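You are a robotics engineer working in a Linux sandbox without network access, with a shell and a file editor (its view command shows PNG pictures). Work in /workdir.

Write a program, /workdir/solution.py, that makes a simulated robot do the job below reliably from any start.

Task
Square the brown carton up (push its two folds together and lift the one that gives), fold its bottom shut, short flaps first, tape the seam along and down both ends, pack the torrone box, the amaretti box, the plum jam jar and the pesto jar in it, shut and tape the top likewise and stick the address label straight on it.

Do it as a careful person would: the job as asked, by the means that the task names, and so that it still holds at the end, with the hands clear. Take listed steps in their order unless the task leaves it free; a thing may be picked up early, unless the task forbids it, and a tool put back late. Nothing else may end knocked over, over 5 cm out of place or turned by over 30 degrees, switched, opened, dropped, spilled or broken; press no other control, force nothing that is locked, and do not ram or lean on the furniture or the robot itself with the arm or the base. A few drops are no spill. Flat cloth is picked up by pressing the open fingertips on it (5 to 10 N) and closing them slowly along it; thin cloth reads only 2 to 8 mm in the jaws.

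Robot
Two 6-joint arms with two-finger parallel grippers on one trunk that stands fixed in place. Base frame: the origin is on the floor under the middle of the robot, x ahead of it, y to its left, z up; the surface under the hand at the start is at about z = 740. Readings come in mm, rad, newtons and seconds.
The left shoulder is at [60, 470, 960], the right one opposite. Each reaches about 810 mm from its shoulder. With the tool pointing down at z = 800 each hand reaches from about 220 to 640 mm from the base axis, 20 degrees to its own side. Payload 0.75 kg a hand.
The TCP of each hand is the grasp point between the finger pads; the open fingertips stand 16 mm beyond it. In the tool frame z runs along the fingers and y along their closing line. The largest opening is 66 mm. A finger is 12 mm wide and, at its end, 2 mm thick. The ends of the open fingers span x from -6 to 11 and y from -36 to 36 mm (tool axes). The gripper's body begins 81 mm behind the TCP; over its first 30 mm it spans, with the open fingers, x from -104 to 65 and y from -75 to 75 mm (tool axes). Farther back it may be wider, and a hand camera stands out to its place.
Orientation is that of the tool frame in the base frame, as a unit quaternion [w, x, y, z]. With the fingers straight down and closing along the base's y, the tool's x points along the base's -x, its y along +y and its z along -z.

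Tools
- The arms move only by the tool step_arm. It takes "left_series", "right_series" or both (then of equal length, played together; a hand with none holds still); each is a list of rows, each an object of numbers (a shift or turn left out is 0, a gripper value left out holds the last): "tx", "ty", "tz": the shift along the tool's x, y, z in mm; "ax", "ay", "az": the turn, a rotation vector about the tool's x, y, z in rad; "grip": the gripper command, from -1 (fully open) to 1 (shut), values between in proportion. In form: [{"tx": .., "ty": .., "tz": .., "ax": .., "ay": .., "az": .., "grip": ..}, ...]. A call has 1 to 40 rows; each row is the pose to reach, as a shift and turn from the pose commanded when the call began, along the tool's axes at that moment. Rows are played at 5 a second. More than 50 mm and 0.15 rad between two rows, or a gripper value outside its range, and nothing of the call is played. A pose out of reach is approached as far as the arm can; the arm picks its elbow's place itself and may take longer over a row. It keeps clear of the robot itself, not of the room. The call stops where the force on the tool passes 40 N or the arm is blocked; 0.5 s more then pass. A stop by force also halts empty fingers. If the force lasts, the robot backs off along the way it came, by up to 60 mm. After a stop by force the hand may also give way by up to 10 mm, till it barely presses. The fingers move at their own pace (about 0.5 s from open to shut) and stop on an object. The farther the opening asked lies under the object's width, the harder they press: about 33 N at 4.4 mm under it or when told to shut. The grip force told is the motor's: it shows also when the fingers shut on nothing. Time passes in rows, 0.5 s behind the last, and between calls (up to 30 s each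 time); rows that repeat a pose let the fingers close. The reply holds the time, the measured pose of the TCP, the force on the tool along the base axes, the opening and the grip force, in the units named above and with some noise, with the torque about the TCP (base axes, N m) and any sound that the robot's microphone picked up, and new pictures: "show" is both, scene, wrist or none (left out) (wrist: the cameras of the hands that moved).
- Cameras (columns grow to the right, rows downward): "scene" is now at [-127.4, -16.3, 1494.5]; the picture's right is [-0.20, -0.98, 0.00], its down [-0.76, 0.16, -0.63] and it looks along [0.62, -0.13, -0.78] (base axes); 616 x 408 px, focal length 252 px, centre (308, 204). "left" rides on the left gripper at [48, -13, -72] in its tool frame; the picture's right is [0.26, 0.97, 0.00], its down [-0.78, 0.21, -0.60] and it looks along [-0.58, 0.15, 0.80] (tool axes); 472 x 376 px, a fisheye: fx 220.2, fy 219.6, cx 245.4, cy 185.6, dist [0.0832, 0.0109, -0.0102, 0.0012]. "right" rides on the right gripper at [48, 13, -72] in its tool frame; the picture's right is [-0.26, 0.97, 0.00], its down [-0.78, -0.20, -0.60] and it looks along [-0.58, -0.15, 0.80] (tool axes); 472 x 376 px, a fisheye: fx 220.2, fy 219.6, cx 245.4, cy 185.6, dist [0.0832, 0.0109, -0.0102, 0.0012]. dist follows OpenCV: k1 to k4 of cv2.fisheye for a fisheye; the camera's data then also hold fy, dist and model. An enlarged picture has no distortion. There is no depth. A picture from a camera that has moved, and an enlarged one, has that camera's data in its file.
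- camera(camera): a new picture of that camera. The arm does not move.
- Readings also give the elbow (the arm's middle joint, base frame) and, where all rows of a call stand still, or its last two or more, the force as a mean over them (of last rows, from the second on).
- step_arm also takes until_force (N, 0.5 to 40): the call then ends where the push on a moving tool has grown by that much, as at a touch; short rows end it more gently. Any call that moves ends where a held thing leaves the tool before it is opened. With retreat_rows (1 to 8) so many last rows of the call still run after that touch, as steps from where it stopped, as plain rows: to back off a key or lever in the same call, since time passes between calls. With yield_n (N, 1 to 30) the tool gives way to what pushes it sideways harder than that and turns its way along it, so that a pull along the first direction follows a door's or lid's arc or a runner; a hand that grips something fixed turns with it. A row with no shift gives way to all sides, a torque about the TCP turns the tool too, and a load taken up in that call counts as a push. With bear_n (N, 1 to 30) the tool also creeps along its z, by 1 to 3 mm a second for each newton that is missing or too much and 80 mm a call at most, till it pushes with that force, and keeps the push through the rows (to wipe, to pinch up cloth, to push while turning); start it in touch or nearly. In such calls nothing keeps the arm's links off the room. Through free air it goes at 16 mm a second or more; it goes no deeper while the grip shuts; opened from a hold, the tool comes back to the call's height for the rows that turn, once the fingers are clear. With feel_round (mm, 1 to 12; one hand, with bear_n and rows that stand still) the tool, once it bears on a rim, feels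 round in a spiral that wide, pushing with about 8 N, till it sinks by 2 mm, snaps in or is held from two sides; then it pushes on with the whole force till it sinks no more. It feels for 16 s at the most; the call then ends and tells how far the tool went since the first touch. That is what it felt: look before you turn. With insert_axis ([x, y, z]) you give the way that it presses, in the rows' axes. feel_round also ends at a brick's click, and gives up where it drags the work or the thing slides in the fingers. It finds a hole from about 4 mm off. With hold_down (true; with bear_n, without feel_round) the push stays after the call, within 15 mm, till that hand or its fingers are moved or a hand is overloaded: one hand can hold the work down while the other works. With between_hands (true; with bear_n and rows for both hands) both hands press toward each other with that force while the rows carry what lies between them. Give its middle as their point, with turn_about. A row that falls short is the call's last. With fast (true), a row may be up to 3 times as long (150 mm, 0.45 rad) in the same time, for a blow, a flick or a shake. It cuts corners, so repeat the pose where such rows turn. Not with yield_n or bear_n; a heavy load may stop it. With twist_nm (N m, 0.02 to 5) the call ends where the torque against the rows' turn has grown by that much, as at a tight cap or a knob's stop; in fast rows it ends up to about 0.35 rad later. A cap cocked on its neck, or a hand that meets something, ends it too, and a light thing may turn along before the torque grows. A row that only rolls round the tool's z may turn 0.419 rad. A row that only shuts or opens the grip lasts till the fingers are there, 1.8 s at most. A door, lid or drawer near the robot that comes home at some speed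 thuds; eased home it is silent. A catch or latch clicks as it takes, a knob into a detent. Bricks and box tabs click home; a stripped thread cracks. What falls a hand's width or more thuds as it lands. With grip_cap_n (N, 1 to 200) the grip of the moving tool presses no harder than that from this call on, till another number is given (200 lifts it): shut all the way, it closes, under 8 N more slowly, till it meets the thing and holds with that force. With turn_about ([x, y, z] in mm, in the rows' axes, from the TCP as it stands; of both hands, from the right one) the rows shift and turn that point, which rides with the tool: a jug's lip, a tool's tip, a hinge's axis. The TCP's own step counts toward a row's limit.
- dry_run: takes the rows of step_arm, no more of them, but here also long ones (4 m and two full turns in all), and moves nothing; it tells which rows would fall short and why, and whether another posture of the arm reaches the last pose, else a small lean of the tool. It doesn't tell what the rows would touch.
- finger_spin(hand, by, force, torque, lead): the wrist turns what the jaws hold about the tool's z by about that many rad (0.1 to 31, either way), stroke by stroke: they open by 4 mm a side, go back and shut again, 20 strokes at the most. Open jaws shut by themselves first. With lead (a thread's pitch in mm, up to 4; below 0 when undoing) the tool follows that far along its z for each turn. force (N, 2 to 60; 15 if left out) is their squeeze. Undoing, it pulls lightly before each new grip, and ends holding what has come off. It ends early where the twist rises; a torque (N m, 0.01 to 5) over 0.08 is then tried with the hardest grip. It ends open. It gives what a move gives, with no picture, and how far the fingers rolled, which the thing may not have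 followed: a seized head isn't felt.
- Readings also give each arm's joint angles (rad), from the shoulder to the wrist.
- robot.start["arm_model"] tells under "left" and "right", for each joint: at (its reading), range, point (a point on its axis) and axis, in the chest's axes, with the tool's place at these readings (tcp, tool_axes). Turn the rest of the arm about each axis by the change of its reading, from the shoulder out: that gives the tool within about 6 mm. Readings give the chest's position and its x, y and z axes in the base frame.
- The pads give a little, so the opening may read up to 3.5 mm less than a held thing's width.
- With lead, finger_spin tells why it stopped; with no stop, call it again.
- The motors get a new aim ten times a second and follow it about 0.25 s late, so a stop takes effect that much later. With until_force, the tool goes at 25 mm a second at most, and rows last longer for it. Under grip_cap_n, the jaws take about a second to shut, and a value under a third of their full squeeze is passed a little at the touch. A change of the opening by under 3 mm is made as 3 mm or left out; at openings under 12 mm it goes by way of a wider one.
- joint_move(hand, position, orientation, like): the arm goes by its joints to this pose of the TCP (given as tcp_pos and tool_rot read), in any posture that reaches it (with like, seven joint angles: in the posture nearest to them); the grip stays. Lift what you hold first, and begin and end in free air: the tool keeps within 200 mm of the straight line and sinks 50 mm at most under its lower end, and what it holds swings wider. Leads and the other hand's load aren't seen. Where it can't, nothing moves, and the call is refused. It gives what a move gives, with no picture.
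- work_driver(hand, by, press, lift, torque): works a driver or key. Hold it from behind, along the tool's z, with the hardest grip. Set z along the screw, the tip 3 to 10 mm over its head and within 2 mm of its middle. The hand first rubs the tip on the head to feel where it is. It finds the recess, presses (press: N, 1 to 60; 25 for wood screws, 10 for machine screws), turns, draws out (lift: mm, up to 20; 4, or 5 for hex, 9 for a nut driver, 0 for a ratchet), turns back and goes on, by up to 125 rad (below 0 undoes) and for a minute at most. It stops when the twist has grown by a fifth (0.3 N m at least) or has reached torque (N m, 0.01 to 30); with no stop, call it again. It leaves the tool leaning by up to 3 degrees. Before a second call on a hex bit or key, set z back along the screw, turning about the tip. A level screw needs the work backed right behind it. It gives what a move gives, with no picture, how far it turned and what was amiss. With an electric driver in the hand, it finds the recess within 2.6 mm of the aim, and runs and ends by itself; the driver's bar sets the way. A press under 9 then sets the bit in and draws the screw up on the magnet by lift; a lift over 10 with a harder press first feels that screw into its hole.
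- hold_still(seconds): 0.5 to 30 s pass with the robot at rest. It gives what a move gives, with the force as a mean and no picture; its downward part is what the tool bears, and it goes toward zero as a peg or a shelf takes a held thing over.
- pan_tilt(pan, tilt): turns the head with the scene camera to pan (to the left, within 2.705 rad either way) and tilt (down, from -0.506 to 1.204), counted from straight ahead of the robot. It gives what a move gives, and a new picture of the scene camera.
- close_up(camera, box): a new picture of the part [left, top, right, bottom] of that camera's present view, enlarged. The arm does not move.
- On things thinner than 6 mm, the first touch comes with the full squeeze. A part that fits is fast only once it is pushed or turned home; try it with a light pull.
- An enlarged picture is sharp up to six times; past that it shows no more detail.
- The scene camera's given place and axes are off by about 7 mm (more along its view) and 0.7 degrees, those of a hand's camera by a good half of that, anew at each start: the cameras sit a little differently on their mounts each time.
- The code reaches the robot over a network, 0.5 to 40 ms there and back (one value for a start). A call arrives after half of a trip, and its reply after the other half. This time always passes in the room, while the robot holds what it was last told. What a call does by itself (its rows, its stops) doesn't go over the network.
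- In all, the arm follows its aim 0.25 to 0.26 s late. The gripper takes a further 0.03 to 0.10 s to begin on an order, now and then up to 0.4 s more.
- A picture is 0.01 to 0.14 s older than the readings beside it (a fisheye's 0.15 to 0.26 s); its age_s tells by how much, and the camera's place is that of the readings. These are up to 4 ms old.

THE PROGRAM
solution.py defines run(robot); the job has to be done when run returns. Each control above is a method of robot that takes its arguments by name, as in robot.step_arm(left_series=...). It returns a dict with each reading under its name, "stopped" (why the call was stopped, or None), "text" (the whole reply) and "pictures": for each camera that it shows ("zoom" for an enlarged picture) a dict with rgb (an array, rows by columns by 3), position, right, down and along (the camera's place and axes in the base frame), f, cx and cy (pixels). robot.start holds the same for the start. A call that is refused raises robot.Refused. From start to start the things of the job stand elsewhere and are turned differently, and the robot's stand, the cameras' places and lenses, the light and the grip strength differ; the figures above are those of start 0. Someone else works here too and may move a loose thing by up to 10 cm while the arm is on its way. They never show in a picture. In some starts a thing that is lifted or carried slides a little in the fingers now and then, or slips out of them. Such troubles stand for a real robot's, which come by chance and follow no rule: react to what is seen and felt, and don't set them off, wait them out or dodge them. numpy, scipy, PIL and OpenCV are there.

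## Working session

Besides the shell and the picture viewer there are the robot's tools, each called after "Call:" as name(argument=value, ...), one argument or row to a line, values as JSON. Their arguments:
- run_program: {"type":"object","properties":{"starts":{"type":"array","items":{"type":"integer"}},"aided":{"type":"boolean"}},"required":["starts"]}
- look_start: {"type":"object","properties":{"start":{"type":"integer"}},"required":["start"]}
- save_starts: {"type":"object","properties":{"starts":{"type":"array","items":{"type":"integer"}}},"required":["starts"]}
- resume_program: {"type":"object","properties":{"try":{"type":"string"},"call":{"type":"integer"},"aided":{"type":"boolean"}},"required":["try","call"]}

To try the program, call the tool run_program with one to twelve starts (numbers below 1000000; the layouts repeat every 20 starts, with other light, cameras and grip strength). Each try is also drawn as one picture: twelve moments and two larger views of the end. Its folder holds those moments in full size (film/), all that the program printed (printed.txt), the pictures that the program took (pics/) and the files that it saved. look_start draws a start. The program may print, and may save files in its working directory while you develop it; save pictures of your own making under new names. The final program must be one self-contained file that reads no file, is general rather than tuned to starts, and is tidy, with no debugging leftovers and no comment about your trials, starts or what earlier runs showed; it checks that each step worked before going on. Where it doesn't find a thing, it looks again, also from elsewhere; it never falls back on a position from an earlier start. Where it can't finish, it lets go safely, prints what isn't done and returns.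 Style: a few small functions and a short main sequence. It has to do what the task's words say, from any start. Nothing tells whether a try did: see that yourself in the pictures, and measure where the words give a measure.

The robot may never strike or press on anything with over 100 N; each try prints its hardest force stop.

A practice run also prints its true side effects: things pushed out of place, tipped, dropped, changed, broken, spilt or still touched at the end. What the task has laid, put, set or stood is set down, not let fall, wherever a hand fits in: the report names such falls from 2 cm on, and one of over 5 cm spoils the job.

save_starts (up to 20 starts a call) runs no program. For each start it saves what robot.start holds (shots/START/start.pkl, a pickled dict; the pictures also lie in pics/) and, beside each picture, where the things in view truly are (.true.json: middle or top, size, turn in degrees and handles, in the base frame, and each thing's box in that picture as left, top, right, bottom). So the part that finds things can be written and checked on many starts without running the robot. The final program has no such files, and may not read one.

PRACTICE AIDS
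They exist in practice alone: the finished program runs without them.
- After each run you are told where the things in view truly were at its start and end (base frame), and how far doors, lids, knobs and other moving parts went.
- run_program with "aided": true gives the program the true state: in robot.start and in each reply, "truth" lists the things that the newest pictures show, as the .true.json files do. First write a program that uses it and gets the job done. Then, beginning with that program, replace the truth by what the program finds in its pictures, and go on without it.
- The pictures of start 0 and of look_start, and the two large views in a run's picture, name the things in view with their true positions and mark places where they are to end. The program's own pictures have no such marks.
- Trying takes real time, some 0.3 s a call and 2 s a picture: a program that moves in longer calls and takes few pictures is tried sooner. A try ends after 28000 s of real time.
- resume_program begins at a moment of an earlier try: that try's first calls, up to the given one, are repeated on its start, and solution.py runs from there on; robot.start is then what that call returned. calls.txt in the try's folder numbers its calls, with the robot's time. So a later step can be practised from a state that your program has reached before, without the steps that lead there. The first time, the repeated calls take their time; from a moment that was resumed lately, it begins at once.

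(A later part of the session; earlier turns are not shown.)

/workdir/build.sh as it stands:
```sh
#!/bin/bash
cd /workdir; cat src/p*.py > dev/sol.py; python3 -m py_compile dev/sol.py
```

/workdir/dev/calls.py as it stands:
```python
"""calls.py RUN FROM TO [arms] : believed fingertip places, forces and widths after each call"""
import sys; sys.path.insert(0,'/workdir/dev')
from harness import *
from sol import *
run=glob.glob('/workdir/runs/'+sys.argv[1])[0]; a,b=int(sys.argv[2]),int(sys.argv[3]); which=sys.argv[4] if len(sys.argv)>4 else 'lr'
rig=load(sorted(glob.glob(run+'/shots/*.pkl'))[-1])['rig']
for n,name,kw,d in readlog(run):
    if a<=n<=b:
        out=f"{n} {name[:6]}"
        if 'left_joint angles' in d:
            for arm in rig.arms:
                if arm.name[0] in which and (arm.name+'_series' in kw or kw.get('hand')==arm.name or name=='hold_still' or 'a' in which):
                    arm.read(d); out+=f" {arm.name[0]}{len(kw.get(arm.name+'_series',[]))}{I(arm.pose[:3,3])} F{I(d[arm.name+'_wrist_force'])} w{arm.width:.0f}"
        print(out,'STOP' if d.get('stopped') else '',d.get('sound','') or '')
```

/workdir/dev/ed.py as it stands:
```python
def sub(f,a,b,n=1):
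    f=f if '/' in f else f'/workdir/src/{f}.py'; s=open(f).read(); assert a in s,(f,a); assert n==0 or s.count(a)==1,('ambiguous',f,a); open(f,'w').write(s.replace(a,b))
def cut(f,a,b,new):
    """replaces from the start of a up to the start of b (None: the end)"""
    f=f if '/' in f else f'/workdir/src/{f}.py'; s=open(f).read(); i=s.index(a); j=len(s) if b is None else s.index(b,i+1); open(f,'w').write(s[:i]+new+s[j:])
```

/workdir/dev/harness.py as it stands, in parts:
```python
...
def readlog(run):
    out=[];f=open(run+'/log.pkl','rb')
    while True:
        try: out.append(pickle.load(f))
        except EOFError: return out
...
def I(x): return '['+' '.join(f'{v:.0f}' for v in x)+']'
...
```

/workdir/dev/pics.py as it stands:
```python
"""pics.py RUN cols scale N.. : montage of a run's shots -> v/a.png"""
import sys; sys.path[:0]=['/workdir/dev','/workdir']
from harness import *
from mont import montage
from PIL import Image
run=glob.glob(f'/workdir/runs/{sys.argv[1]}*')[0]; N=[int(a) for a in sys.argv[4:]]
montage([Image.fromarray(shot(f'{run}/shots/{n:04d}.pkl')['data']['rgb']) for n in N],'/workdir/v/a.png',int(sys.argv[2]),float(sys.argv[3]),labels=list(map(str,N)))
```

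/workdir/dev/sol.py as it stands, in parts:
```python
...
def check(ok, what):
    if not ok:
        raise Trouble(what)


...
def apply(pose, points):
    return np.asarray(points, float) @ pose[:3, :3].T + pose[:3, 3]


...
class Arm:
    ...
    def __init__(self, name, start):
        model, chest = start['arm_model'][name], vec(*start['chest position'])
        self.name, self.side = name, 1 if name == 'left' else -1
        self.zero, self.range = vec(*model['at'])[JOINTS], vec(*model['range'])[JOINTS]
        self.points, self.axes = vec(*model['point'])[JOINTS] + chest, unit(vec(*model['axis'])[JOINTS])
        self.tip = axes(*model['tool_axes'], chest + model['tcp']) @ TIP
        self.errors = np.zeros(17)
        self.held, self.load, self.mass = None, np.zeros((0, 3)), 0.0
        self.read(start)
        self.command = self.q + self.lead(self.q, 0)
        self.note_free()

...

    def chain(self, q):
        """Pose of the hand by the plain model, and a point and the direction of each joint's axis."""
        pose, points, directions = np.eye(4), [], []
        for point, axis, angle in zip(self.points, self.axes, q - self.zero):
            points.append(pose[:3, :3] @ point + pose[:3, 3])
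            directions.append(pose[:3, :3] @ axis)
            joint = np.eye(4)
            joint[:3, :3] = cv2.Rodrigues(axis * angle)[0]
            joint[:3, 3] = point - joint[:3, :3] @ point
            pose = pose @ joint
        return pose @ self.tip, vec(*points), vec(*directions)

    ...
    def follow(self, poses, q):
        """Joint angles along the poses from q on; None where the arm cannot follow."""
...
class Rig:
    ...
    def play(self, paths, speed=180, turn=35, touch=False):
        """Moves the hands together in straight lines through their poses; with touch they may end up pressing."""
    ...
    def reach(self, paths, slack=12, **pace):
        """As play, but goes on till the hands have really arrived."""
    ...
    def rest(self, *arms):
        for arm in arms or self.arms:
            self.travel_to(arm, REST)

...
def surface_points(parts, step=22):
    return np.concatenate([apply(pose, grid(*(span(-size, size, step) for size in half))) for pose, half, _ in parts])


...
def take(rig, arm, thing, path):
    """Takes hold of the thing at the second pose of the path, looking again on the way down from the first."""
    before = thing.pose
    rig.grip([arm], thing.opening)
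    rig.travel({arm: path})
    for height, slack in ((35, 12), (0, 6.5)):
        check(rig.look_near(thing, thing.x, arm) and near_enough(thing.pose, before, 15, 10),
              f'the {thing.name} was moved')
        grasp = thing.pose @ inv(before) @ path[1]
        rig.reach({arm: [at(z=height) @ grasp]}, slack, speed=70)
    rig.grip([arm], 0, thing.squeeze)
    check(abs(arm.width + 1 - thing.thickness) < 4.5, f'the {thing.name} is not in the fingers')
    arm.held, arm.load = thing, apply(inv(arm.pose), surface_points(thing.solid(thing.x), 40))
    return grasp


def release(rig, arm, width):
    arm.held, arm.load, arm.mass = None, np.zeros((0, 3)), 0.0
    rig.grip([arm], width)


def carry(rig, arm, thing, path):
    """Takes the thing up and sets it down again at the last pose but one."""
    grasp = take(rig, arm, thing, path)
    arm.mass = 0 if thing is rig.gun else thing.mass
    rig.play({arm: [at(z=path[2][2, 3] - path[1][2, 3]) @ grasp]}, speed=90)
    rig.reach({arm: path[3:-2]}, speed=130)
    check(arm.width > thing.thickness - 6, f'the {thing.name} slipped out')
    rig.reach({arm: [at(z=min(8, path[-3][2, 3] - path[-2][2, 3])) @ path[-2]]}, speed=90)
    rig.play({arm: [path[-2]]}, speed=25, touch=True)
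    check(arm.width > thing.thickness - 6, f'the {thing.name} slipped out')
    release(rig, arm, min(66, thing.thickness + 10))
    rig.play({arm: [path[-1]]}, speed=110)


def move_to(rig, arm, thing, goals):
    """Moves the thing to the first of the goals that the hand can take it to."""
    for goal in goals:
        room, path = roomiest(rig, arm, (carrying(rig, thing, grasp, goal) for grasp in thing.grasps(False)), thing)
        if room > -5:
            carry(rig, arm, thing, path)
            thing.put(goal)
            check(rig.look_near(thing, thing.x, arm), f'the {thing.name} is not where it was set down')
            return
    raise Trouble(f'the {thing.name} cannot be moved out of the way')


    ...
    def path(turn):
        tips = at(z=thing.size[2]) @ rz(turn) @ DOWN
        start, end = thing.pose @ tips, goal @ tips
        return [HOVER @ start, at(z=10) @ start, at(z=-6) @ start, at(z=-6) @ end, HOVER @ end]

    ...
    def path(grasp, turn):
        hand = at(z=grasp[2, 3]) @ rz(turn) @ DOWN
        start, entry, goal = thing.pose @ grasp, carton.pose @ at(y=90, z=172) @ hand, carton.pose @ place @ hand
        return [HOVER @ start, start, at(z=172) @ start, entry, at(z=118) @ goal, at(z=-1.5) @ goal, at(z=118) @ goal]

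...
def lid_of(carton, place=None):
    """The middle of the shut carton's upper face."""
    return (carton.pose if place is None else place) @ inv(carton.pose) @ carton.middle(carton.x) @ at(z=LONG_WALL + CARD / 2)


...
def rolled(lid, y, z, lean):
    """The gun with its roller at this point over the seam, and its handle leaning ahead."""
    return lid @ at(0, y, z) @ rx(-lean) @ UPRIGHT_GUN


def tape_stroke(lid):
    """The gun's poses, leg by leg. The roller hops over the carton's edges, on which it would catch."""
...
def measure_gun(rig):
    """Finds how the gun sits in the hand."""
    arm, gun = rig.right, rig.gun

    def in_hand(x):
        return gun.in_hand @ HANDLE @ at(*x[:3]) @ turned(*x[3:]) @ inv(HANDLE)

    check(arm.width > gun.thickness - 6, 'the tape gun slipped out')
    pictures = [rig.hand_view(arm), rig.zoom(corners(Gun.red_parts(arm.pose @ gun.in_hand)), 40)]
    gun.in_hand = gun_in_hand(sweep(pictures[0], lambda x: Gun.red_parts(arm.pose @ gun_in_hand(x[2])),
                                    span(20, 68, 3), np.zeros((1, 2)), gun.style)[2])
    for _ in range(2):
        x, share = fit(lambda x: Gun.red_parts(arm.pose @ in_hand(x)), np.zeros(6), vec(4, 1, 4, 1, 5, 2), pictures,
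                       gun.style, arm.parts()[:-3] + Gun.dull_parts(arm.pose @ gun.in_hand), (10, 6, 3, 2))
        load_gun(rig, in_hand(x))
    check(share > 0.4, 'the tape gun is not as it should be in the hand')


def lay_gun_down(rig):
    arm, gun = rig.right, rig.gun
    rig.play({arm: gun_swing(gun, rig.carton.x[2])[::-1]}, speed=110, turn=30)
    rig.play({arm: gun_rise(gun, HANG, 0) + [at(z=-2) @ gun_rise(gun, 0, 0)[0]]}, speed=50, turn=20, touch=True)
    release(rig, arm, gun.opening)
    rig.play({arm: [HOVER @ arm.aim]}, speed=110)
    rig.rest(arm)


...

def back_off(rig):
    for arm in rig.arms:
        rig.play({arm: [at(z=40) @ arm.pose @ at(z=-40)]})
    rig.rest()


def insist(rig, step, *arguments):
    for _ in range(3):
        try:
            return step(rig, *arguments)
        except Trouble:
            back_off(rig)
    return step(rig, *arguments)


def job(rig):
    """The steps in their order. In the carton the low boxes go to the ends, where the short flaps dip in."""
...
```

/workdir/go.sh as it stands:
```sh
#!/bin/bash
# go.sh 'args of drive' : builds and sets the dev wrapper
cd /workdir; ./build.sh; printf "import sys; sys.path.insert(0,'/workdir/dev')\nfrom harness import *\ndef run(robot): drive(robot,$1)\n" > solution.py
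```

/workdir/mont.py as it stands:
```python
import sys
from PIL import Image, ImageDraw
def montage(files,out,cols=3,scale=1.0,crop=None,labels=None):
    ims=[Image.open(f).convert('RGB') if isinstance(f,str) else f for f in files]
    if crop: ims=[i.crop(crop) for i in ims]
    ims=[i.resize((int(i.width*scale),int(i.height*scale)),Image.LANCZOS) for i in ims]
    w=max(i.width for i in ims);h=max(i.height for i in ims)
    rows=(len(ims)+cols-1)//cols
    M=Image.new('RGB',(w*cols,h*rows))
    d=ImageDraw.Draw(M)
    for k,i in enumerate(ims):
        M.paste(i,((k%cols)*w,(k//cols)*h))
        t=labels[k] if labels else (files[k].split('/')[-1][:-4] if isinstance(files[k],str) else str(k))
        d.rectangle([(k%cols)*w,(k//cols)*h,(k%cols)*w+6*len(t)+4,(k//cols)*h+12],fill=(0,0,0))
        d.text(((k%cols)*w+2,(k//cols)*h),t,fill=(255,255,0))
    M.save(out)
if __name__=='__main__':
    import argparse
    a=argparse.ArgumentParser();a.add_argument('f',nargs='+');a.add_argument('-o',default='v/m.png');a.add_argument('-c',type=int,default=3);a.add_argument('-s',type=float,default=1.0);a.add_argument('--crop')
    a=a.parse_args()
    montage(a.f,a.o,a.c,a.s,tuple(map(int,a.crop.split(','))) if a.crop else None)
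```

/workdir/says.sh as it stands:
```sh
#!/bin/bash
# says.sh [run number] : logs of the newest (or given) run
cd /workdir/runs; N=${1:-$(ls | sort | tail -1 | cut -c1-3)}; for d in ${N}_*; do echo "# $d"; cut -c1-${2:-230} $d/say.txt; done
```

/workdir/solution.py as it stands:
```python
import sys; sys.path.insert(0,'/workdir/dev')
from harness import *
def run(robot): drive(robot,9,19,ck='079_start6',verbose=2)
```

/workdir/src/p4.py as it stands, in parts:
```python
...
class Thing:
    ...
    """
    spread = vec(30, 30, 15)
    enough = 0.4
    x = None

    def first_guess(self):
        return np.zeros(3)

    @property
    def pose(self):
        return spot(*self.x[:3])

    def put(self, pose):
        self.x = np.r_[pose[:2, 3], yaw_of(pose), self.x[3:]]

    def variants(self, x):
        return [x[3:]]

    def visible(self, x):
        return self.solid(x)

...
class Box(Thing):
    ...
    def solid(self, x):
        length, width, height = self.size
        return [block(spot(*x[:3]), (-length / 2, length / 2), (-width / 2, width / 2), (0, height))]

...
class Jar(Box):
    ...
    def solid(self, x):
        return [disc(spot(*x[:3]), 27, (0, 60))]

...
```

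Call:
resume_program(
  try="079_start6",
  call=430,
  aided=true,
)

```text
start 6: the program ran to its end; ended at 768 s after 112 calls; force stops 0; side effects: none; picture: runs/080_start6/film.png
truly, at the start (base frame, mm): brown carton middle [372.0, -134.0, 742.0], turned -99.0 degrees; torrone box middle [318.0, 86.0, 755.0], turned -98.0 degrees; brown carton inside top [323.0, -126.0, 823.0], turned -99.0 degrees; amaretti box middle [368.0, 254.0, 758.0], turned 61.0 degrees; plum jam jar middle [399.0, 83.0, 770.0], turned -1.0 degrees; pesto jar middle [232.0, 165.0, 770.0], turned -177.0 degrees; address label middle [506.0, 173.0, 815.0], turned -90.0 degrees; brown carton left wall middle [377.0, -99.0, 748.0], turned to 2.0 degrees (shut 90.0, open 0.0); brown carton left bottom flap middle [286.0, -85.0, 748.0], turned to 0.0 degrees (shut 90.0, open 0.0); brown carton front bottom flap middle [277.0, -119.0, 742.0], turned to 0.0 degrees (shut 90.0, open 0.0); brown carton left top flap middle [469.0, -113.0, 748.0], turned to 0.0 degrees (shut 90.0, open 0.0); label feeder middle [532.0, 173.0, 777.0], turned -90.0 degrees; brown carton front top flap middle [467.0, -148.0, 742.0], turned to 0.0 degrees (shut 90.0, open 0.0); brown carton back wall middle [348.0, -292.0, 751.0], turned to 178.0 degrees (shut 90.0, open 0.0); brown carton back bottom flap middle [253.0, -277.0, 751.0], turned to 0.0 degrees (shut 90.0, open 0.0); brown carton back top flap middle [443.0, -306.0, 751.0], turned to 0.0 degrees (shut 90.0, open 0.0)
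truly, at the end (base frame, mm): brown carton middle [426.0, 20.0, 797.0], turned -86.0 degrees; torrone box middle [353.0, -42.0, 762.0], turned -176.0 degrees; brown carton inside top [344.0, 14.0, 748.0], turned -86.0 degrees; amaretti box middle [343.0, 91.0, 765.0], turned 4.0 degrees; plum jam jar middle [390.0, 23.0, 774.0], turned 4.0 degrees; pesto jar middle [298.0, 445.0, 770.0], turned -171.0 degrees; address label middle [506.0, 173.0, 815.0], turned -90.0 degrees; brown carton right top flap middle [358.0, -143.0, 865.0], turned to -67.5 degrees (shut 90.0, open 0.0); brown carton right wall middle [353.0, -106.0, 797.0], turned to 87.6 degrees (shut 90.0, open 0.0); brown carton left top flap middle [331.0, 164.0, 866.0], turned to -65.9 degrees (shut 90.0, open 0.0); brown carton back top flap middle [226.0, -2.0, 871.0], turned to -64.6 degrees (shut 90.0, open 0.0); brown carton right bottom flap middle [349.0, -66.0, 746.0], turned to 89.9 degrees (shut 90.0, open 0.0); brown carton left wall middle [335.0, 127.0, 797.0], turned to 87.6 degrees (shut 90.0, open 0.0); leaflet middle [625.0, -162.0, 873.0], turned -95.0 degrees; brown carton front top flap middle [462.0, 23.0, 872.0], turned to -62.7 degrees (shut 90.0, open 0.0); brown carton back wall middle [263.0, 1.0, 797.0], turned to 92.4 degrees (shut 90.0, open 0.0)
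truly, parts that move: brown carton left wall turns from 90 (shut) to 0 (open) degrees: 2 at the start, 2 to 87.6 on the way, 87.6 at the end; brown carton left bottom flap turns from 90 (shut) to 0 (open) degrees: 0 at the start, 0 to 94.8 on the way, 89.9 at the end; brown carton front bottom flap turns from 90 (shut) to 0 (open) degrees: 0 at the start, 0 to 90.3 on the way, 90.1 at the end; brown carton left top flap turns from 90 (shut) to 0 (open) degrees: 0 at the start, -110.3 to 0 on the way, -65.9 at the end; brown carton front top flap turns from 90 (shut) to 0 (open) degrees: 0 at the start, -105.9 to 0.2 on the way, -62.7 at the end; brown carton back wall turns from 90 (shut) to 0 (open) degrees: 178 at the start, 92.4 to 178 on the way, 92.4 at the end; brown carton back bottom flap turns from 90 (shut) to 0 (open) degrees: 0 at the start, 0 to 90.4 on the way, 90.2 at the end; brown carton back top flap turns from 90 (shut) to 0 (open) degrees: 0 at the start, -108.4 to 1.1 on the way, -64.6 at the end
```

```bash
cd /workdir; ./says.sh
```

```text
# 080_start6
   438 head carton 0.92 [338 11 1 92 2 0 -1 -0] err[-5 -1 -0] k92 fB90 lB92 l88 rB92 r88
   445 head carton 0.85 [339 11 5 92 -62 1 -61 -1] err[-5 -2 -0] kt-65 k92 ft-63 l88 rB91 r88
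   448 head carton 0.91 [339 11 5 92 -62 1 -61 -1] err[-5 -2 -0] kt-65 k92 ft-63 lB91 l88 rB91 r88
   455 head carton 0.72 [339 12 4 92 -62 -65 -61 -67] err[-5 -2 0] kt-65 ft-63 lB91 lt-66 l88 rB91 rt-68 r88
== 9 call 456 t 666 real 307
   457 head torrone 0.98 [582 447 0] err[-5 5 0] 
   458 head carton 0.72 [339 12 4 92 -62 -64 -61 -67] err[-5 -2 0] kt-65 ft-63 lB91 lt-66 l88 rB91 rt-68 r88
   461 hand torrone 0.70 [583 446 0] err[-4 4 0] 
   463 hand torrone 0.99 [575 444 0] err[-12 2 0] 
== 10 call 479 t 696 real 348
   480 head amarett 0.98 [421 447 3] err[-6 5 0] 
   481 head carton 0.70 [339 12 4 92 -62 -64 -61 -67] err[-5 -2 0] kt-65 k92 ft-63 lB91 lt-66 l88 rt-68 r88
   484 hand amarett 0.75 [420 446 3] err[-7 4 0] 
   486 hand amarett 0.90 [419 443 3] err[-8 1 0] 
== 11 call 501 t 721 real 379
== 12 call 507 t 731 real 388
   508 head plum ja 0.96 [581 358 0] err[-4 6 0] 
   509 head carton 0.75 [339 12 4 92 -62 -63 -61 -65] err[-5 -2 0] kt-65 k92 fB90 ft-63 lB90 lt-66 l88 rt-68
   513 hand plum ja 0.99 [573 352 -0] err[-12 -0 0] 
   515 hand plum ja 0.87 [574 352 -0] err[-11 -0 0] 
== 13 call 529 t 757 real 418
   530 head pesto j 0.53 [293 445 0] err[-9 2 0] 
   531 head carton 0.69 [339 12 4 92 -62 -63 -61 -67] err[-5 -2 0] kt-65 k92 ft-63 lB90 lt-66 l88 rt-68 r88
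   534 hand pesto j 0.74 [290 447 0] err[-12 4 0] 
   536 hand pesto j 0.90 [292 446 0] err[-10 3 0] 
  !! stopped 541 stopped in row 6 (left hand): the held thing left the tool; the comman
FAIL 14 Trouble('a move was stopped (stopped in row 6 (left hand): the held thing left the tool; t call 541 @pack:1498 carry:1402 play:770 recover:784 check:25
```

```bash
cd /workdir; python3 dev/calls.py '080*' 535 542 l; python3 - <<'EOF'
import sys; sys.path.insert(0,'/workdir/dev')
from harness import *
for n,name,kw,d in readlog(glob.glob('runs/080*')[0]):
    if (515<=n<=528 or 536<=n<=542) and 'right_joint angles' in d: print(n,name,d['time'],d['left_gripper_width'],d['left_finger_force'],I(d['left_tcp_pos']),kw.get('grip_cap_n',''))
EOF
python3 dev/pics.py 080 3 0.8 515 531 536
```

```text
535 step_a l3[289 447 816] F[1 -1 2] w66  
536 camera  
537 step_a l3[290 447 780] F[0 1 2] w66  
538 step_a l1[291 446 779] F[-1 2 -3] w66  
539 step_a l1[292 445 780] F[-0 1 -4] w66  
540 step_a l1[292 445 781] F[-1 1 -0] w48  
541 step_a l10[293 445 869] F[1 0 0] w10 STOP 
542 camera  
516 step_arm 738.0 66.1 0.1 [581 349 796] 
517 step_arm 738.8 66.1 0.0 [581 350 795] 
518 step_arm 739.5 66.1 0.1 [579 350 796] 
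519 step_arm 740.9 48.1 14.4 [580 351 797] 15
520 step_arm 743.4 48.1 14.0 [580 350 969] 
521 step_arm 747.6 48.1 14.3 [381 23 920] 
522 step_arm 749.5 48.1 14.3 [382 20 808] 
523 step_arm 750.4 48.1 14.4 [381 21 807] 
524 step_arm 751.1 48.1 14.8 [380 22 804] 
525 step_arm 751.9 48.1 13.8 [382 22 802] 
526 step_arm 752.6 60.3 0.0 [384 21 802] 200
527 step_arm 754.4 60.3 0.1 [382 24 922] 
528 step_arm 756.3 60.3 0.1 [340 238 975] 
537 step_arm 762.5 66.1 0.0 [299 446 795] 
538 step_arm 763.3 66.1 0.3 [299 444 795] 
539 step_arm 764.0 66.1 0.0 [301 444 796] 
540 step_arm 765.6 48.4 14.0 [301 443 796] 15
541 step_arm 767.9 9.9 0.1 [301 441 885] 
```

View /workdir/v/a.png

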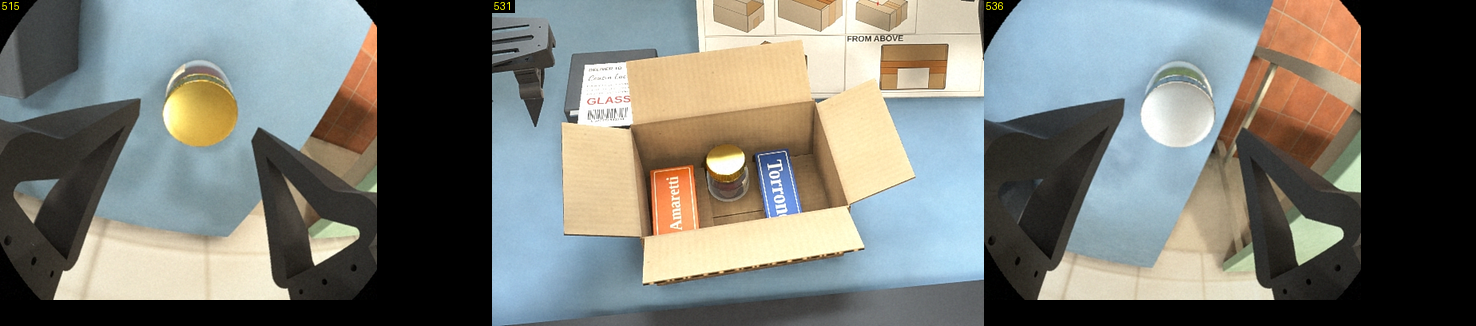

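```bash
cd /workdir; cat > /tmp/e2.py <<'EOF'
import sys; sys.path.insert(0,'/workdir/dev')
from ed import *
sub('p2',"""    def chain(self, q):""","""    @property
    def holds(self):
        return self.held is not None and self.width > self.held.thickness - 6

    def chain(self, q):""")
sub('p8',"""    check(arm.width > thing.thickness - 6, f'the {thing.name} slipped out')
    rig.reach({arm: [at(z=min""","""    rig.reach({arm: [at(z=min""")
sub('p8',"""    check(arm.width > thing.thickness - 6, f'the {thing.name} slipped out')
    release""","""    check(arm.holds, f'the {thing.name} slipped out')
    release""")
sub('p8',"    arm.held, arm.load = thing, apply(inv(arm.pose), surface_points(thing.solid(thing.x), 40))","    arm.held, arm.grasp, arm.load = thing, grasp, apply(inv(arm.pose), surface_points(thing.solid(thing.x), 40))")
sub('p2',"self.held, self.load, self.mass = None, np.zeros((0, 3)), 0.0","self.held, self.grasp, self.load, self.mass = None, None, np.zeros((0, 3)), 0.0")
sub('p9',"check(arm.width > gun.thickness - 6, 'the tape gun slipped out')","check(arm.holds, 'the tape gun slipped out')")
sub('p8',"def move_to(rig","""def put_back(rig, arm):
    \"\"\"Sets what the hand holds down where it was taken up.\"\"\"
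    rise = 175 if rig.carton.stance == 'upright' else max(0, arm.pose[2, 3] - arm.grasp[2, 3])
    above = at(z=rise) @ arm.grasp
    rig.play({arm: [at(z=above[2, 3] - arm.pose[2, 3]) @ arm.pose, above, at(z=8) @ arm.grasp]}, speed=110)
    rig.play({arm: [at(z=-1.5) @ arm.grasp]}, speed=25, touch=True)
    release(rig, arm, 66)


def move_to(rig""")
cut('p9','def back_off','def insist','''def back_off(rig):
    """Sets down what the hands still hold, and takes them clear of the work."""
    for arm in rig.arms:
        if arm.holds and arm.mass and arm.held is rig.gun:
            clear_gun(rig)
            lay_gun_down(rig)
        elif arm.holds:
            put_back(rig, arm)
        elif arm.held:
            release(rig, arm, 66)
        ways = ([at(z=up) @ arm.pose @ at(z=-back)] for up, back in ((90, 40), (40, 40), (0, 30), (30, 0)))
        rig.play({arm: next((way for way in ways if arm.follow(way, arm.q) is not None), [arm.pose])}, speed=90)
    rig.rest()


''')
sub('p9',"""def lay_gun_down(rig):""","""def clear_gun(rig):
    \"\"\"Takes the gun from anywhere at the carton up and back to its right end.\"\"\"
    arm, in_hand, lid = rig.right, rig.gun.in_hand, lid_of(rig.carton)
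    drawn = arm.pose @ in_hand @ at(-35)
    y = apply(inv(lid) @ drawn, (0, 0, 0))[1]
    way = [drawn, rolled(lid, np.clip(y, -190, 165), 50, np.clip(y / 5, -30, 30)), *tape_stroke(lid)['back'][-1:]]
    rig.play({arm: [pose @ inv(in_hand) for pose in way]}, speed=90)


def lay_gun_down(rig):""")
EOF
python3 /tmp/e2.py; ./go.sh "14,19,ck='080_start6',verbose=2,retry=True"
```

```text
(no output)
```

Call:
resume_program(
  try="080_start6",
  call=529,
  aided=true,
)

```text
start 6: the program ran to its end; ended at 783 s after 24 calls; force stops 1, the hardest at 40 N; side effects: none; picture: runs/081_start6/film.png
truly, at the start (base frame, mm): brown carton middle [372.0, -134.0, 742.0], turned -99.0 degrees; torrone box middle [318.0, 86.0, 755.0], turned -98.0 degrees; brown carton inside top [323.0, -126.0, 823.0], turned -99.0 degrees; amaretti box middle [368.0, 254.0, 758.0], turned 61.0 degrees; plum jam jar middle [399.0, 83.0, 770.0], turned -1.0 degrees; pesto jar middle [232.0, 165.0, 770.0], turned -177.0 degrees; address label middle [506.0, 173.0, 815.0], turned -90.0 degrees; brown carton left wall middle [377.0, -99.0, 748.0], turned to 2.0 degrees (shut 90.0, open 0.0); brown carton left bottom flap middle [286.0, -85.0, 748.0], turned to 0.0 degrees (shut 90.0, open 0.0); brown carton front bottom flap middle [277.0, -119.0, 742.0], turned to 0.0 degrees (shut 90.0, open 0.0); brown carton left top flap middle [469.0, -113.0, 748.0], turned to 0.0 degrees (shut 90.0, open 0.0); label feeder middle [532.0, 173.0, 777.0], turned -90.0 degrees; brown carton front top flap middle [467.0, -148.0, 742.0], turned to 0.0 degrees (shut 90.0, open 0.0); brown carton back wall middle [348.0, -292.0, 751.0], turned to 178.0 degrees (shut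 90.0, open 0.0); brown carton back bottom flap middle [253.0, -277.0, 751.0], turned to 0.0 degrees (shut 90.0, open 0.0); brown carton back top flap middle [443.0, -306.0, 751.0], turned to 0.0 degrees (shut 90.0, open 0.0)
truly, at the end (base frame, mm): brown carton middle [353.0, -219.0, 797.0], turned -90.0 degrees; torrone box middle [585.0, 441.0, 755.0], turned -179.0 degrees; brown carton inside top [271.0, -218.0, 748.0], turned -90.0 degrees; amaretti box middle [343.0, 84.0, 758.0], turned 4.0 degrees; plum jam jar middle [392.0, 22.0, 770.0], turned 4.0 degrees; pesto jar middle [302.0, 443.0, 770.0], turned -172.0 degrees; address label middle [506.0, 173.0, 815.0], turned -90.0 degrees; brown carton right top flap middle [272.0, -376.0, 865.0], turned to -67.0 degrees (shut 90.0, open 0.0); red tape gun middle [472.0, -555.0, 769.0], turned 16.0 degrees; brown carton front top flap middle [389.0, -219.0, 872.0], turned to -62.7 degrees (shut 90.0, open 0.0); brown carton right wall middle [270.0, -338.0, 797.0], turned to 87.6 degrees (shut 90.0, open 0.0); brown carton right bottom flap middle [269.0, -298.0, 746.0], turned to 90.6 degrees (shut 90.0, open 0.0); brown carton back top flap middle [153.0, -224.0, 871.0], turned to -64.1 degrees (shut 90.0, open 0.0); brown carton front bottom flap middle [312.0, -219.0, 742.0], turned to 90.1 degrees (shut 90.0, open 0.0); brown carton back wall middle [189.0, -224.0, 797.0], turned to 92.4 degrees (shut 90.0, open 0.0); label feeder middle [532.0, 173.0, 777.0], turned -90.0 degrees
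truly, parts that move: brown carton left wall turns from 90 (shut) to 0 (open) degrees: 2 at the start, 2 to 87.6 on the way, 87.6 at the end; brown carton left bottom flap turns from 90 (shut) to 0 (open) degrees: 0 at the start, 0 to 91.5 on the way, 91.2 at the end; brown carton front bottom flap turns from 90 (shut) to 0 (open) degrees: 0 at the start, 0 to 90.2 on the way, 90.1 at the end; brown carton left top flap turns from 90 (shut) to 0 (open) degrees: 0 at the start, -115.1 to 0 on the way, -58.1 at the end; brown carton front top flap turns from 90 (shut) to 0 (open) degrees: 0 at the start, -105.9 to 0 on the way, -62.7 at the end; brown carton back wall turns from 90 (shut) to 0 (open) degrees: 178 at the start, 92.4 to 178 on the way, 92.4 at the end; brown carton back bottom flap turns from 90 (shut) to 0 (open) degrees: 0 at the start, 0 to 90.2 on the way, 90.2 at the end; brown carton back top flap turns from 90 (shut) to 0 (open) degrees: 0 at the start, -108.4 to 1.1 on the way, -64.1 at the end
```

```bash
cd /workdir; ./says.sh
```

```text
# 081_start6
   530 head pesto j 0.53 [293 445 0] err[-9 2 0] 
   531 head carton MISS 0.18 [369 -18 0 92 -62 -63 -61 -65]  kt-64 k92 fB90 ft-63 lt-58 l88 rB91 rt-67 r88
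   533 head carton MISS 0.19 [449 -148 -12 92 -62 -63 -61 -65]  kt-64 k92 fB90 ft-63 lt-58 l88 rB91 rt-67 r88
   534 head carton 0.82 [266 -221 -0 92 -62 -61 -61 -56] err[-6 -2 -0] kt-64 k92 fB90 ft-63 lt-58 l88 rB91 rt-67 r88
   RETRY 534 'the hand cannot take the pesto jar into the carton') pack:1509
   539 head pesto j 0.58 [293 446 0] err[-9 3 0] 
   540 head carton 0.79 [266 -220 -0 92 -62 -61 -62 -56] err[-6 -1 -0] kB90 kt-64 k92 fB90 ft-63 rB91 rt-67 r88
   RETRY 540 'the hand cannot take the pesto jar into the carton') pack:1509
   545 head pesto j 0.50 [293 445 0] err[-9 2 0] 
   546 head carton 0.79 [266 -221 -0 92 -62 -61 -62 -56] err[-6 -2 -0] kt-64 k92 fB90 ft-63 rB91 rt-67 r88
   RETRY 546 'the hand cannot take the pesto jar into the carton') pack:1509
   551 head pesto j 0.53 [293 445 0] err[-9 2 0] 
   552 head carton 0.79 [266 -221 -0 92 -62 -61 -62 -56] err[-6 -2 -0] kt-64 k92 fB90 ft-63 rB91 rt-67 r88
FAIL 14 Trouble('the hand cannot take the pesto jar into the carton') call 552 @insist:1767 pack:1509 check:25
```

```bash
cd /workdir; ls runs/081_start6 runs/081_start6/film; for n in 316 396 430 440 456 465 470 479 490 501 507 529; do grep -h "^$n " runs/080_start6/calls.txt runs/081_start6/calls.txt | tr '\n' '|'; echo; done; python3 mont.py runs/081_start6/film/*01* -c 1 -s 1 -o v/a.png 2>&1 | tail -1
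```

```text
runs/081_start6:
calls.txt
film
film.png
log.pkl
pics
printed.txt
say.txt
shots
sol_used.py
solution.py

runs/081_start6/film:
00_599s.png
01_634s.png
02_634s.png
03_668s.png
04_704s.png
05_704s.png
06_741s.png
07_741s.png
08_758s.png
09_782s.png
10_782s.png
11_783s.png
316 397.8 s close_up|316 397.8 s close_up|
396 547.1 s hold_still|396 547.1 s hold_still|
430 600.6 s hold_still|430 600.6 s hold_still|
440 615.2 s step_arm|440 615.2 s step_arm|
456 666.1 s hold_still|456 666.1 s hold_still|
465 672.7 s step_arm|465 672.7 s step_arm|
470 684.2 s step_arm|470 684.0 s step_arm|
479 695.6 s hold_still|479 695.3 s hold_still|
490 703.7 s step_arm|490 703.6 s step_arm|
501 720.6 s hold_still|501 720.9 s hold_still|
507 731.2 s hold_still|507 731.6 s hold_still|
529 757.4 s hold_still|529 757.9 s hold_still|
```

```bash
cd /workdir; paste -d'|' <(sed -n 455,482p runs/080_start6/calls.txt) <(sed -n 455,482p runs/081_start6/calls.txt) | tr '\n' ';'; python3 mont.py runs/081_start6/film/0[3468]* -c 4 -s 0.6 -o v/a.png
```

```text
455 664.9 s close_up|455 664.9 s close_up;456 666.1 s hold_still|456 666.1 s hold_still;457 666.2 s close_up|457 666.2 s close_up;458 666.3 s close_up|458 666.3 s close_up;459 667.6 s step_arm|459 667.6 s step_arm;460 669.4 s joint_move|460 669.4 s joint_move;461 669.4 s camera|461 669.4 s camera;462 670.6 s step_arm|462 670.6 s step_arm;463 670.7 s camera|463 670.7 s camera;464 671.9 s step_arm|464 671.9 s step_arm;465 672.7 s step_arm|465 672.7 s step_arm;466 673.6 s step_arm|466 673.6 s step_arm;467 675.6 s step_arm|467 675.6 s step_arm;468 678.1 s step_arm|468 678.1 s step_arm;469 683.3 s step_arm|469 683.3 s step_arm;470 684.2 s step_arm|470 684.0 s step_arm;471 684.9 s step_arm|471 684.8 s step_arm;472 686.9 s step_arm|472 686.3 s step_arm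;473 687.6 s step_arm|473 687.1 s step_arm;474 688.3 s step_arm|474 687.8 s step_arm;475 689.5 s step_arm|475 689.1 s step_arm;476 690.4 s step_arm|476 690.2 s step_arm;477 692.2 s step_arm|477 691.9 s step_arm;478 694.5 s step_arm|478 694.3 s step_arm;479 695.6 s hold_still|479 695.3 s hold_still;480 695.6 s close_up|480 695.4 s close_up;481 695.7 s close_up|481 695.5 s close_up;482 696.8 s step_arm|482 696.8 s step_arm;
```

View /workdir/v/a.png

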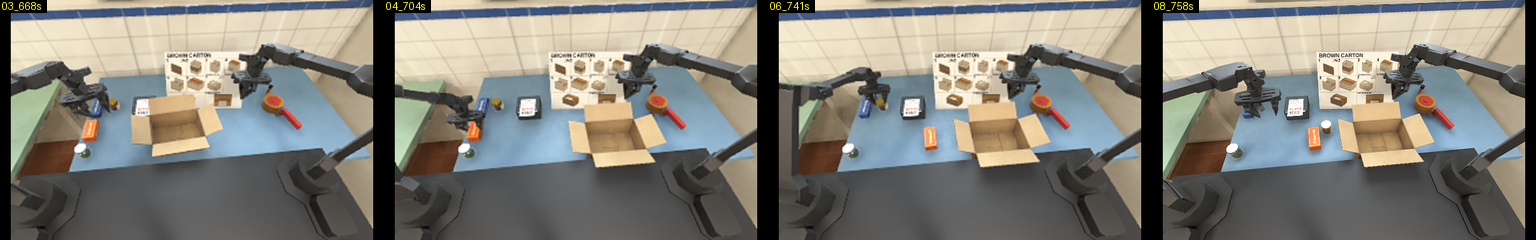

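```bash
cd /workdir
./go.sh "7,19,ck='060_start19',verbose=1,retry=True"
```

```text
(no output)
```

Call:
resume_program(
  try="060_start19",
  call=365,
  aided=true,
)

```text
start 19: the program ran to its end; ended at 1022 s after 337 calls; force stops 0; side effects: none; picture: runs/082_start19/film.png
truly, at the start (base frame, mm): brown carton middle [386.0, -151.0, 742.0], turned -124.0 degrees; torrone box middle [296.0, 94.0, 755.0], turned -91.0 degrees; brown carton inside top [345.0, -124.0, 823.0], turned -124.0 degrees; amaretti box middle [393.0, 90.0, 758.0], turned -89.0 degrees; plum jam jar middle [262.0, 219.0, 770.0], turned -55.0 degrees; pesto jar middle [380.0, 220.0, 770.0], turned -88.0 degrees; address label middle [490.0, 82.0, 815.0], turned -77.0 degrees; brown carton left wall middle [405.0, -122.0, 748.0], turned to 2.0 degrees (shut 90.0, open 0.0); brown carton left top flap middle [482.0, -174.0, 748.0], turned to 0.0 degrees (shut 90.0, open 0.0); brown carton front top flap middle [466.0, -205.0, 742.0], turned to 0.0 degrees (shut 90.0, open 0.0); brown carton back wall middle [297.0, -284.0, 751.0], turned to 178.0 degrees (shut 90.0, open 0.0); brown carton left bottom flap middle [329.0, -71.0, 748.0], turned to 0.0 degrees (shut 90.0, open 0.0); brown carton front bottom flap middle [306.0, -98.0, 742.0], turned to 0.0 degrees (shut 90.0, open 0.0); brown carton back top flap middle [377.0, -338.0, 751.0], turned to 0.0 degrees (shut 90.0, open 0.0); brown carton back bottom flap middle [217.0, -231.0, 751.0], turned to 0.0 degrees (shut 90.0, open 0.0); label feeder middle [515.0, 88.0, 777.0], turned -77.0 degrees
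truly, at the end (base frame, mm): brown carton middle [403.0, -133.0, 797.0], turned -98.0 degrees; amaretti box middle [332.0, -45.0, 765.0], turned -8.0 degrees; plum jam jar middle [367.0, -122.0, 773.0], turned -63.0 degrees; pesto jar middle [289.0, -111.0, 773.0], turned -96.0 degrees; address label middle [490.0, 82.0, 815.0], turned -77.0 degrees; red tape gun middle [457.0, -601.0, 769.0], turned 11.0 degrees; brown carton right top flap middle [310.0, -199.0, 847.0], turned to 93.2 degrees (shut 90.0, open 0.0); brown carton right wall middle [305.0, -240.0, 797.0], turned to 87.7 degrees (shut 90.0, open 0.0); brown carton front top flap middle [374.0, -129.0, 881.0], turned to 46.4 degrees (shut 90.0, open 0.0); brown carton back top flap middle [271.0, -120.0, 880.0], turned to 48.3 degrees (shut 90.0, open 0.0)
truly, parts that move: brown carton left wall turns from 90 (shut) to 0 (open) degrees: 2 at the start, 2 to 135 on the way, 87.7 at the end; brown carton left top flap turns from 90 (shut) to 0 (open) degrees: 0 at the start, -111.8 to 143.7 on the way, 88.7 at the end; brown carton front top flap turns from 90 (shut) to 0 (open) degrees: 0 at the start, -108.6 to 90.3 on the way, 46.4 at the end; brown carton back wall turns from 90 (shut) to 0 (open) degrees: 178 at the start, 45 to 178 on the way, 92.3 at the end; brown carton left bottom flap turns from 90 (shut) to 0 (open) degrees: 0 at the start, 0 to 153.6 on the way, 89.7 at the end; brown carton front bottom flap turns from 90 (shut) to 0 (open) degrees: 0 at the start, 0 to 90.4 on the way, 90 at the end; brown carton back top flap turns from 90 (shut) to 0 (open) degrees: 0 at the start, -103.7 to 90.4 on the way, 48.3 at the end; brown carton back bottom flap turns from 90 (shut) to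 0 (open) degrees: 0 at the start, 0 to 90.5 on the way, 90 at the end
```

```bash
cd /workdir; ./says.sh
```

```text
# 082_start19
   366 head carton 0.99 [337 15 -4 88 55 100 53 98] err[3 2 1] kB53 k92 fB53 lB93 l88 rB97 r88
   374 head carton 0.98 [337 15 -4 88 55 100 53 98] err[3 2 1] kB53 k92 fB53 lB93 l88 rB97 r88
   381 head carton 0.89 [336 -205 33 87 51 99 50 94] err[5 1 -0] kB53 k92 fB53 lB93 l88 rB97
   406 head carton 0.83 [336 -204 33 87 52 99 53 94] err[5 1 0] kB53 k92 fB53 lB93 l88 rB97 r88
   411 head carton 0.94 [337 -205 33 87 91 90 90 90] err[5 1 0] kB90 k92 fB90 lB93 l88 rB97
== 7 call 443 t 586 real 545
   444 head carton 0.89 [342 -205 35 87 90 89 88 90] err[5 1 0] kB90 k92 fB90 lB93 rB97 r88
   450 head carton 0.89 [342 -205 35 88 89 89 87 90] err[5 1 0] kB90 k92 fB90 lB93 l88 rB97 r88
   457 head carton 0.87 [329 9 2 87 90 89 86 90] err[3 1 1] kB90 k92 fB90 lB93 l88 rB97 r88
   467 head carton 0.93 [329 9 1 88 90 89 88 91] err[3 2 0] kB90 k92 fB90 lB93 l88 rB97 r88
   475 head carton 1.00 [339 11 0 92 1 0 -2 -0] err[2 1 0] k92 lB91 l88 rB95 r88
== 8 call 476 t 638 real 597
   484 head carton 0.98 [339 11 0 92 1 0 -1 0] err[2 1 0] k92 lB91 l88 rB95 r88
   491 head carton 0.94 [339 11 4 92 -60 0 -62 -1] err[2 1 0] kt-62 k92 ft-65 lB91 l88 rB93 r88
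   494 head carton 0.94 [339 11 5 92 -60 0 -62 -1] err[2 1 1] kt-62 k92 ft-65 lB91 l88 rB93 r88
   500 head carton 0.84 [337 12 4 92 -60 -67 -62 -67] err[2 2 0] kt-62 k92 ft-64 lB90 lt-67 l88 rB93 rt-66 r88
== 9 call 501 t 703 real 667
   502 head torrone 0.88 [590 465 3] err[2 10 -0] 
   503 head carton 0.83 [337 12 4 92 -60 -67 -62 -68] err[2 2 0] kt-62 k92 ft-64 lB90 lt-67 l88 rB93 rt-66 r88
== 10 call 524 t 733 real 699
   526 head carton 0.83 [337 12 4 92 -60 -67 -62 -67] err[2 2 0] kt-62 k92 ft-64 lB90 lt-67 l88 rt-66 r88
   529 hand amarett 1.00 [428 450 -1] err[-0 11 -1] 
== 11 call 545 t 758 real 725
== 12 call 553 t 769 real 735
   554 head plum ja 0.88 [584 389 -0] err[1 11 0] 
   555 head carton 0.86 [337 12 4 92 -60 -67 -62 -67] err[2 2 0] kt-62 k92 fB90 ft-64 lB90 lt-67 l88 rt-66
   558 hand plum ja 0.85 [583 389 0] err[-0 11 0] 
   560 hand plum ja 1.00 [579 383 -0] err[-4 5 0] 
== 13 call 574 t 794 real 763
   576 head carton 0.84 [337 12 4 92 -60 -67 -62 -68] err[2 2 -0] kt-62 k92 ft-64 lB90 lt-67 l88 rt-66 r88
   579 hand pesto j 0.73 [306 449 0] err[-8 7 0] 
== 14 call 599 t 823 real 794
   603 head carton 0.88 [337 12 4 92 -60 -67 -62 -68] err[2 2 -0] ft-64 lB90 lt-67 l88 rB90 rt-66 r88
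   610 head carton 0.97 [336 13 4 93 -59 94 -62 98] err[2 1 1] kt-62 k92 ft-64 lB90 lt87 l88 rB90 rt93 r88
== 15 call 611 t 855 real 834
   615 head carton 0.99 [336 13 4 92 -59 94 -62 99] err[2 1 1] kt-62 k92 fB90 ft-64 lt87 l88 rt93 r88
   622 head carton 0.99 [332 12 3 92 52 94 46 100] err[2 1 1] kt48 k92 ft46 lB90 lt89 l88 rB90 rt93 r88
== 16 call 623 t 887 real 873
   624 head carton 0.99 [332 12 3 92 52 93 45 101] err[2 1 1] kt48 k92 ft46 lB90 lt89 l88 rB90 rt93 r88
   630 head carton 0.99 [332 12 3 92 52 93 45 102] err[2 1 1] kt48 k92 ft46 lt89 l88 rB90 rt93 r88
   637 head carton 0.96 [336 -202 33 92 46 89 45 101] err[5 1 1] kt48 k92 ft46 lB90 lt89 l88 rB90 rt93 r88
   660 head carton 0.95 [336 -202 33 92 46 89 45 101] err[5 1 1] kt48 k92 fB90 ft46 lB90 lt89 l88 rt93
   663 head carton 0.87 [336 -203 33 92 91 90 91 90] err[5 1 1] kB90 kt90 k92 fB90 ft90 lB90 lt90 l88
   RETRY 674 'a hand is held up') tape_seam:1670 reach:798
   686 head carton MISS 0.14 [306 -173 45 92 91 90 91 90]  kt48 ft46 rt93 r88
   688 head carton 0.93 [326 -120 -8 92 90 90 88 91] err[4 1 -0] kt48 ft46 rt93 r88
   RETRY 689 'the left arm cannot reach its work') tape_seam:1652 shift_carton:1260 travel:882
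   694 head carton 0.93 [326 -120 -8 92 90 90 87 92] err[4 1 -0] kt48 ft46 rt93 r88
   RETRY 695 'the left arm cannot reach its work') tape_seam:1652 shift_carton:1260 travel:882
   700 head carton 0.92 [326 -120 -8 92 88 91 85 92] err[4 1 -0] kt48 ft46 rt93 r88
FAIL 17 Trouble('the left arm cannot reach its work') call 701 @insist:1767 tape_seam:1652 shift_carton:1260 travel:882 check:25
```

```bash
cd /workdir; python3 dev/calls.py '082*' 661 684 lr; python3 dev/pics.py 082 3 0.8 $(ls runs/082_start19/shots | sed 's/.pkl//' | awk '$1>=660 && $1<=688' | sed 's/^0*//' | head -6)
```

```text
661 step_a l1[292 -135 924] F[1 -0 2] w66  
662 step_a l9[293 -140 859] F[-3 6 17] w65  
663 close_  
664 step_a r5[524 -479 843] F[-6 1 8] w22  
665 step_a r1[525 -480 841] F[-5 0 15] w22  
666 step_a r1[527 -481 840] F[-1 -3 21] w22  
667 step_a r40[485 -423 957] F[9 -6 -6] w22  
668 step_a r23[425 -328 1021] F[9 -5 -4] w22  
669 camera  
670 close_  
671 step_a r22[384 -261 999] F[14 -12 -3] w38  
672 step_a l3[292 -134 889] F[0 -2 -2] w66  
673 step_a l1[293 -135 895] F[0 -2 -1] w0  
674 step_a l17[324 -109 887] F[2 -10 -0] w0  
675 step_a l7[350 -71 1005] F[0 -0 -3] w0  
676 step_a r17[493 -423 1038] F[-6 2 -6] w22  
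677 step_a r40[427 -578 946] F[-7 1 -6] w22  
678 step_a r4[467 -605 935] F[-10 2 -5] w22  
679 step_a r27[411 -626 759] F[-1 0 16] w22  
680 step_a r1[407 -624 752] F[3 0 2] w44  
681 step_a r4[407 -623 825] F[-0 1 -4] w44  
682 joint_ r0[400 -463 1026] F[-1 -0 -4] w44  
683 step_a r8[396 -463 1155] F[-6 1 -6] w44  
684 joint_ l0[397 476 1025] F[6 -0 2] w0  
```

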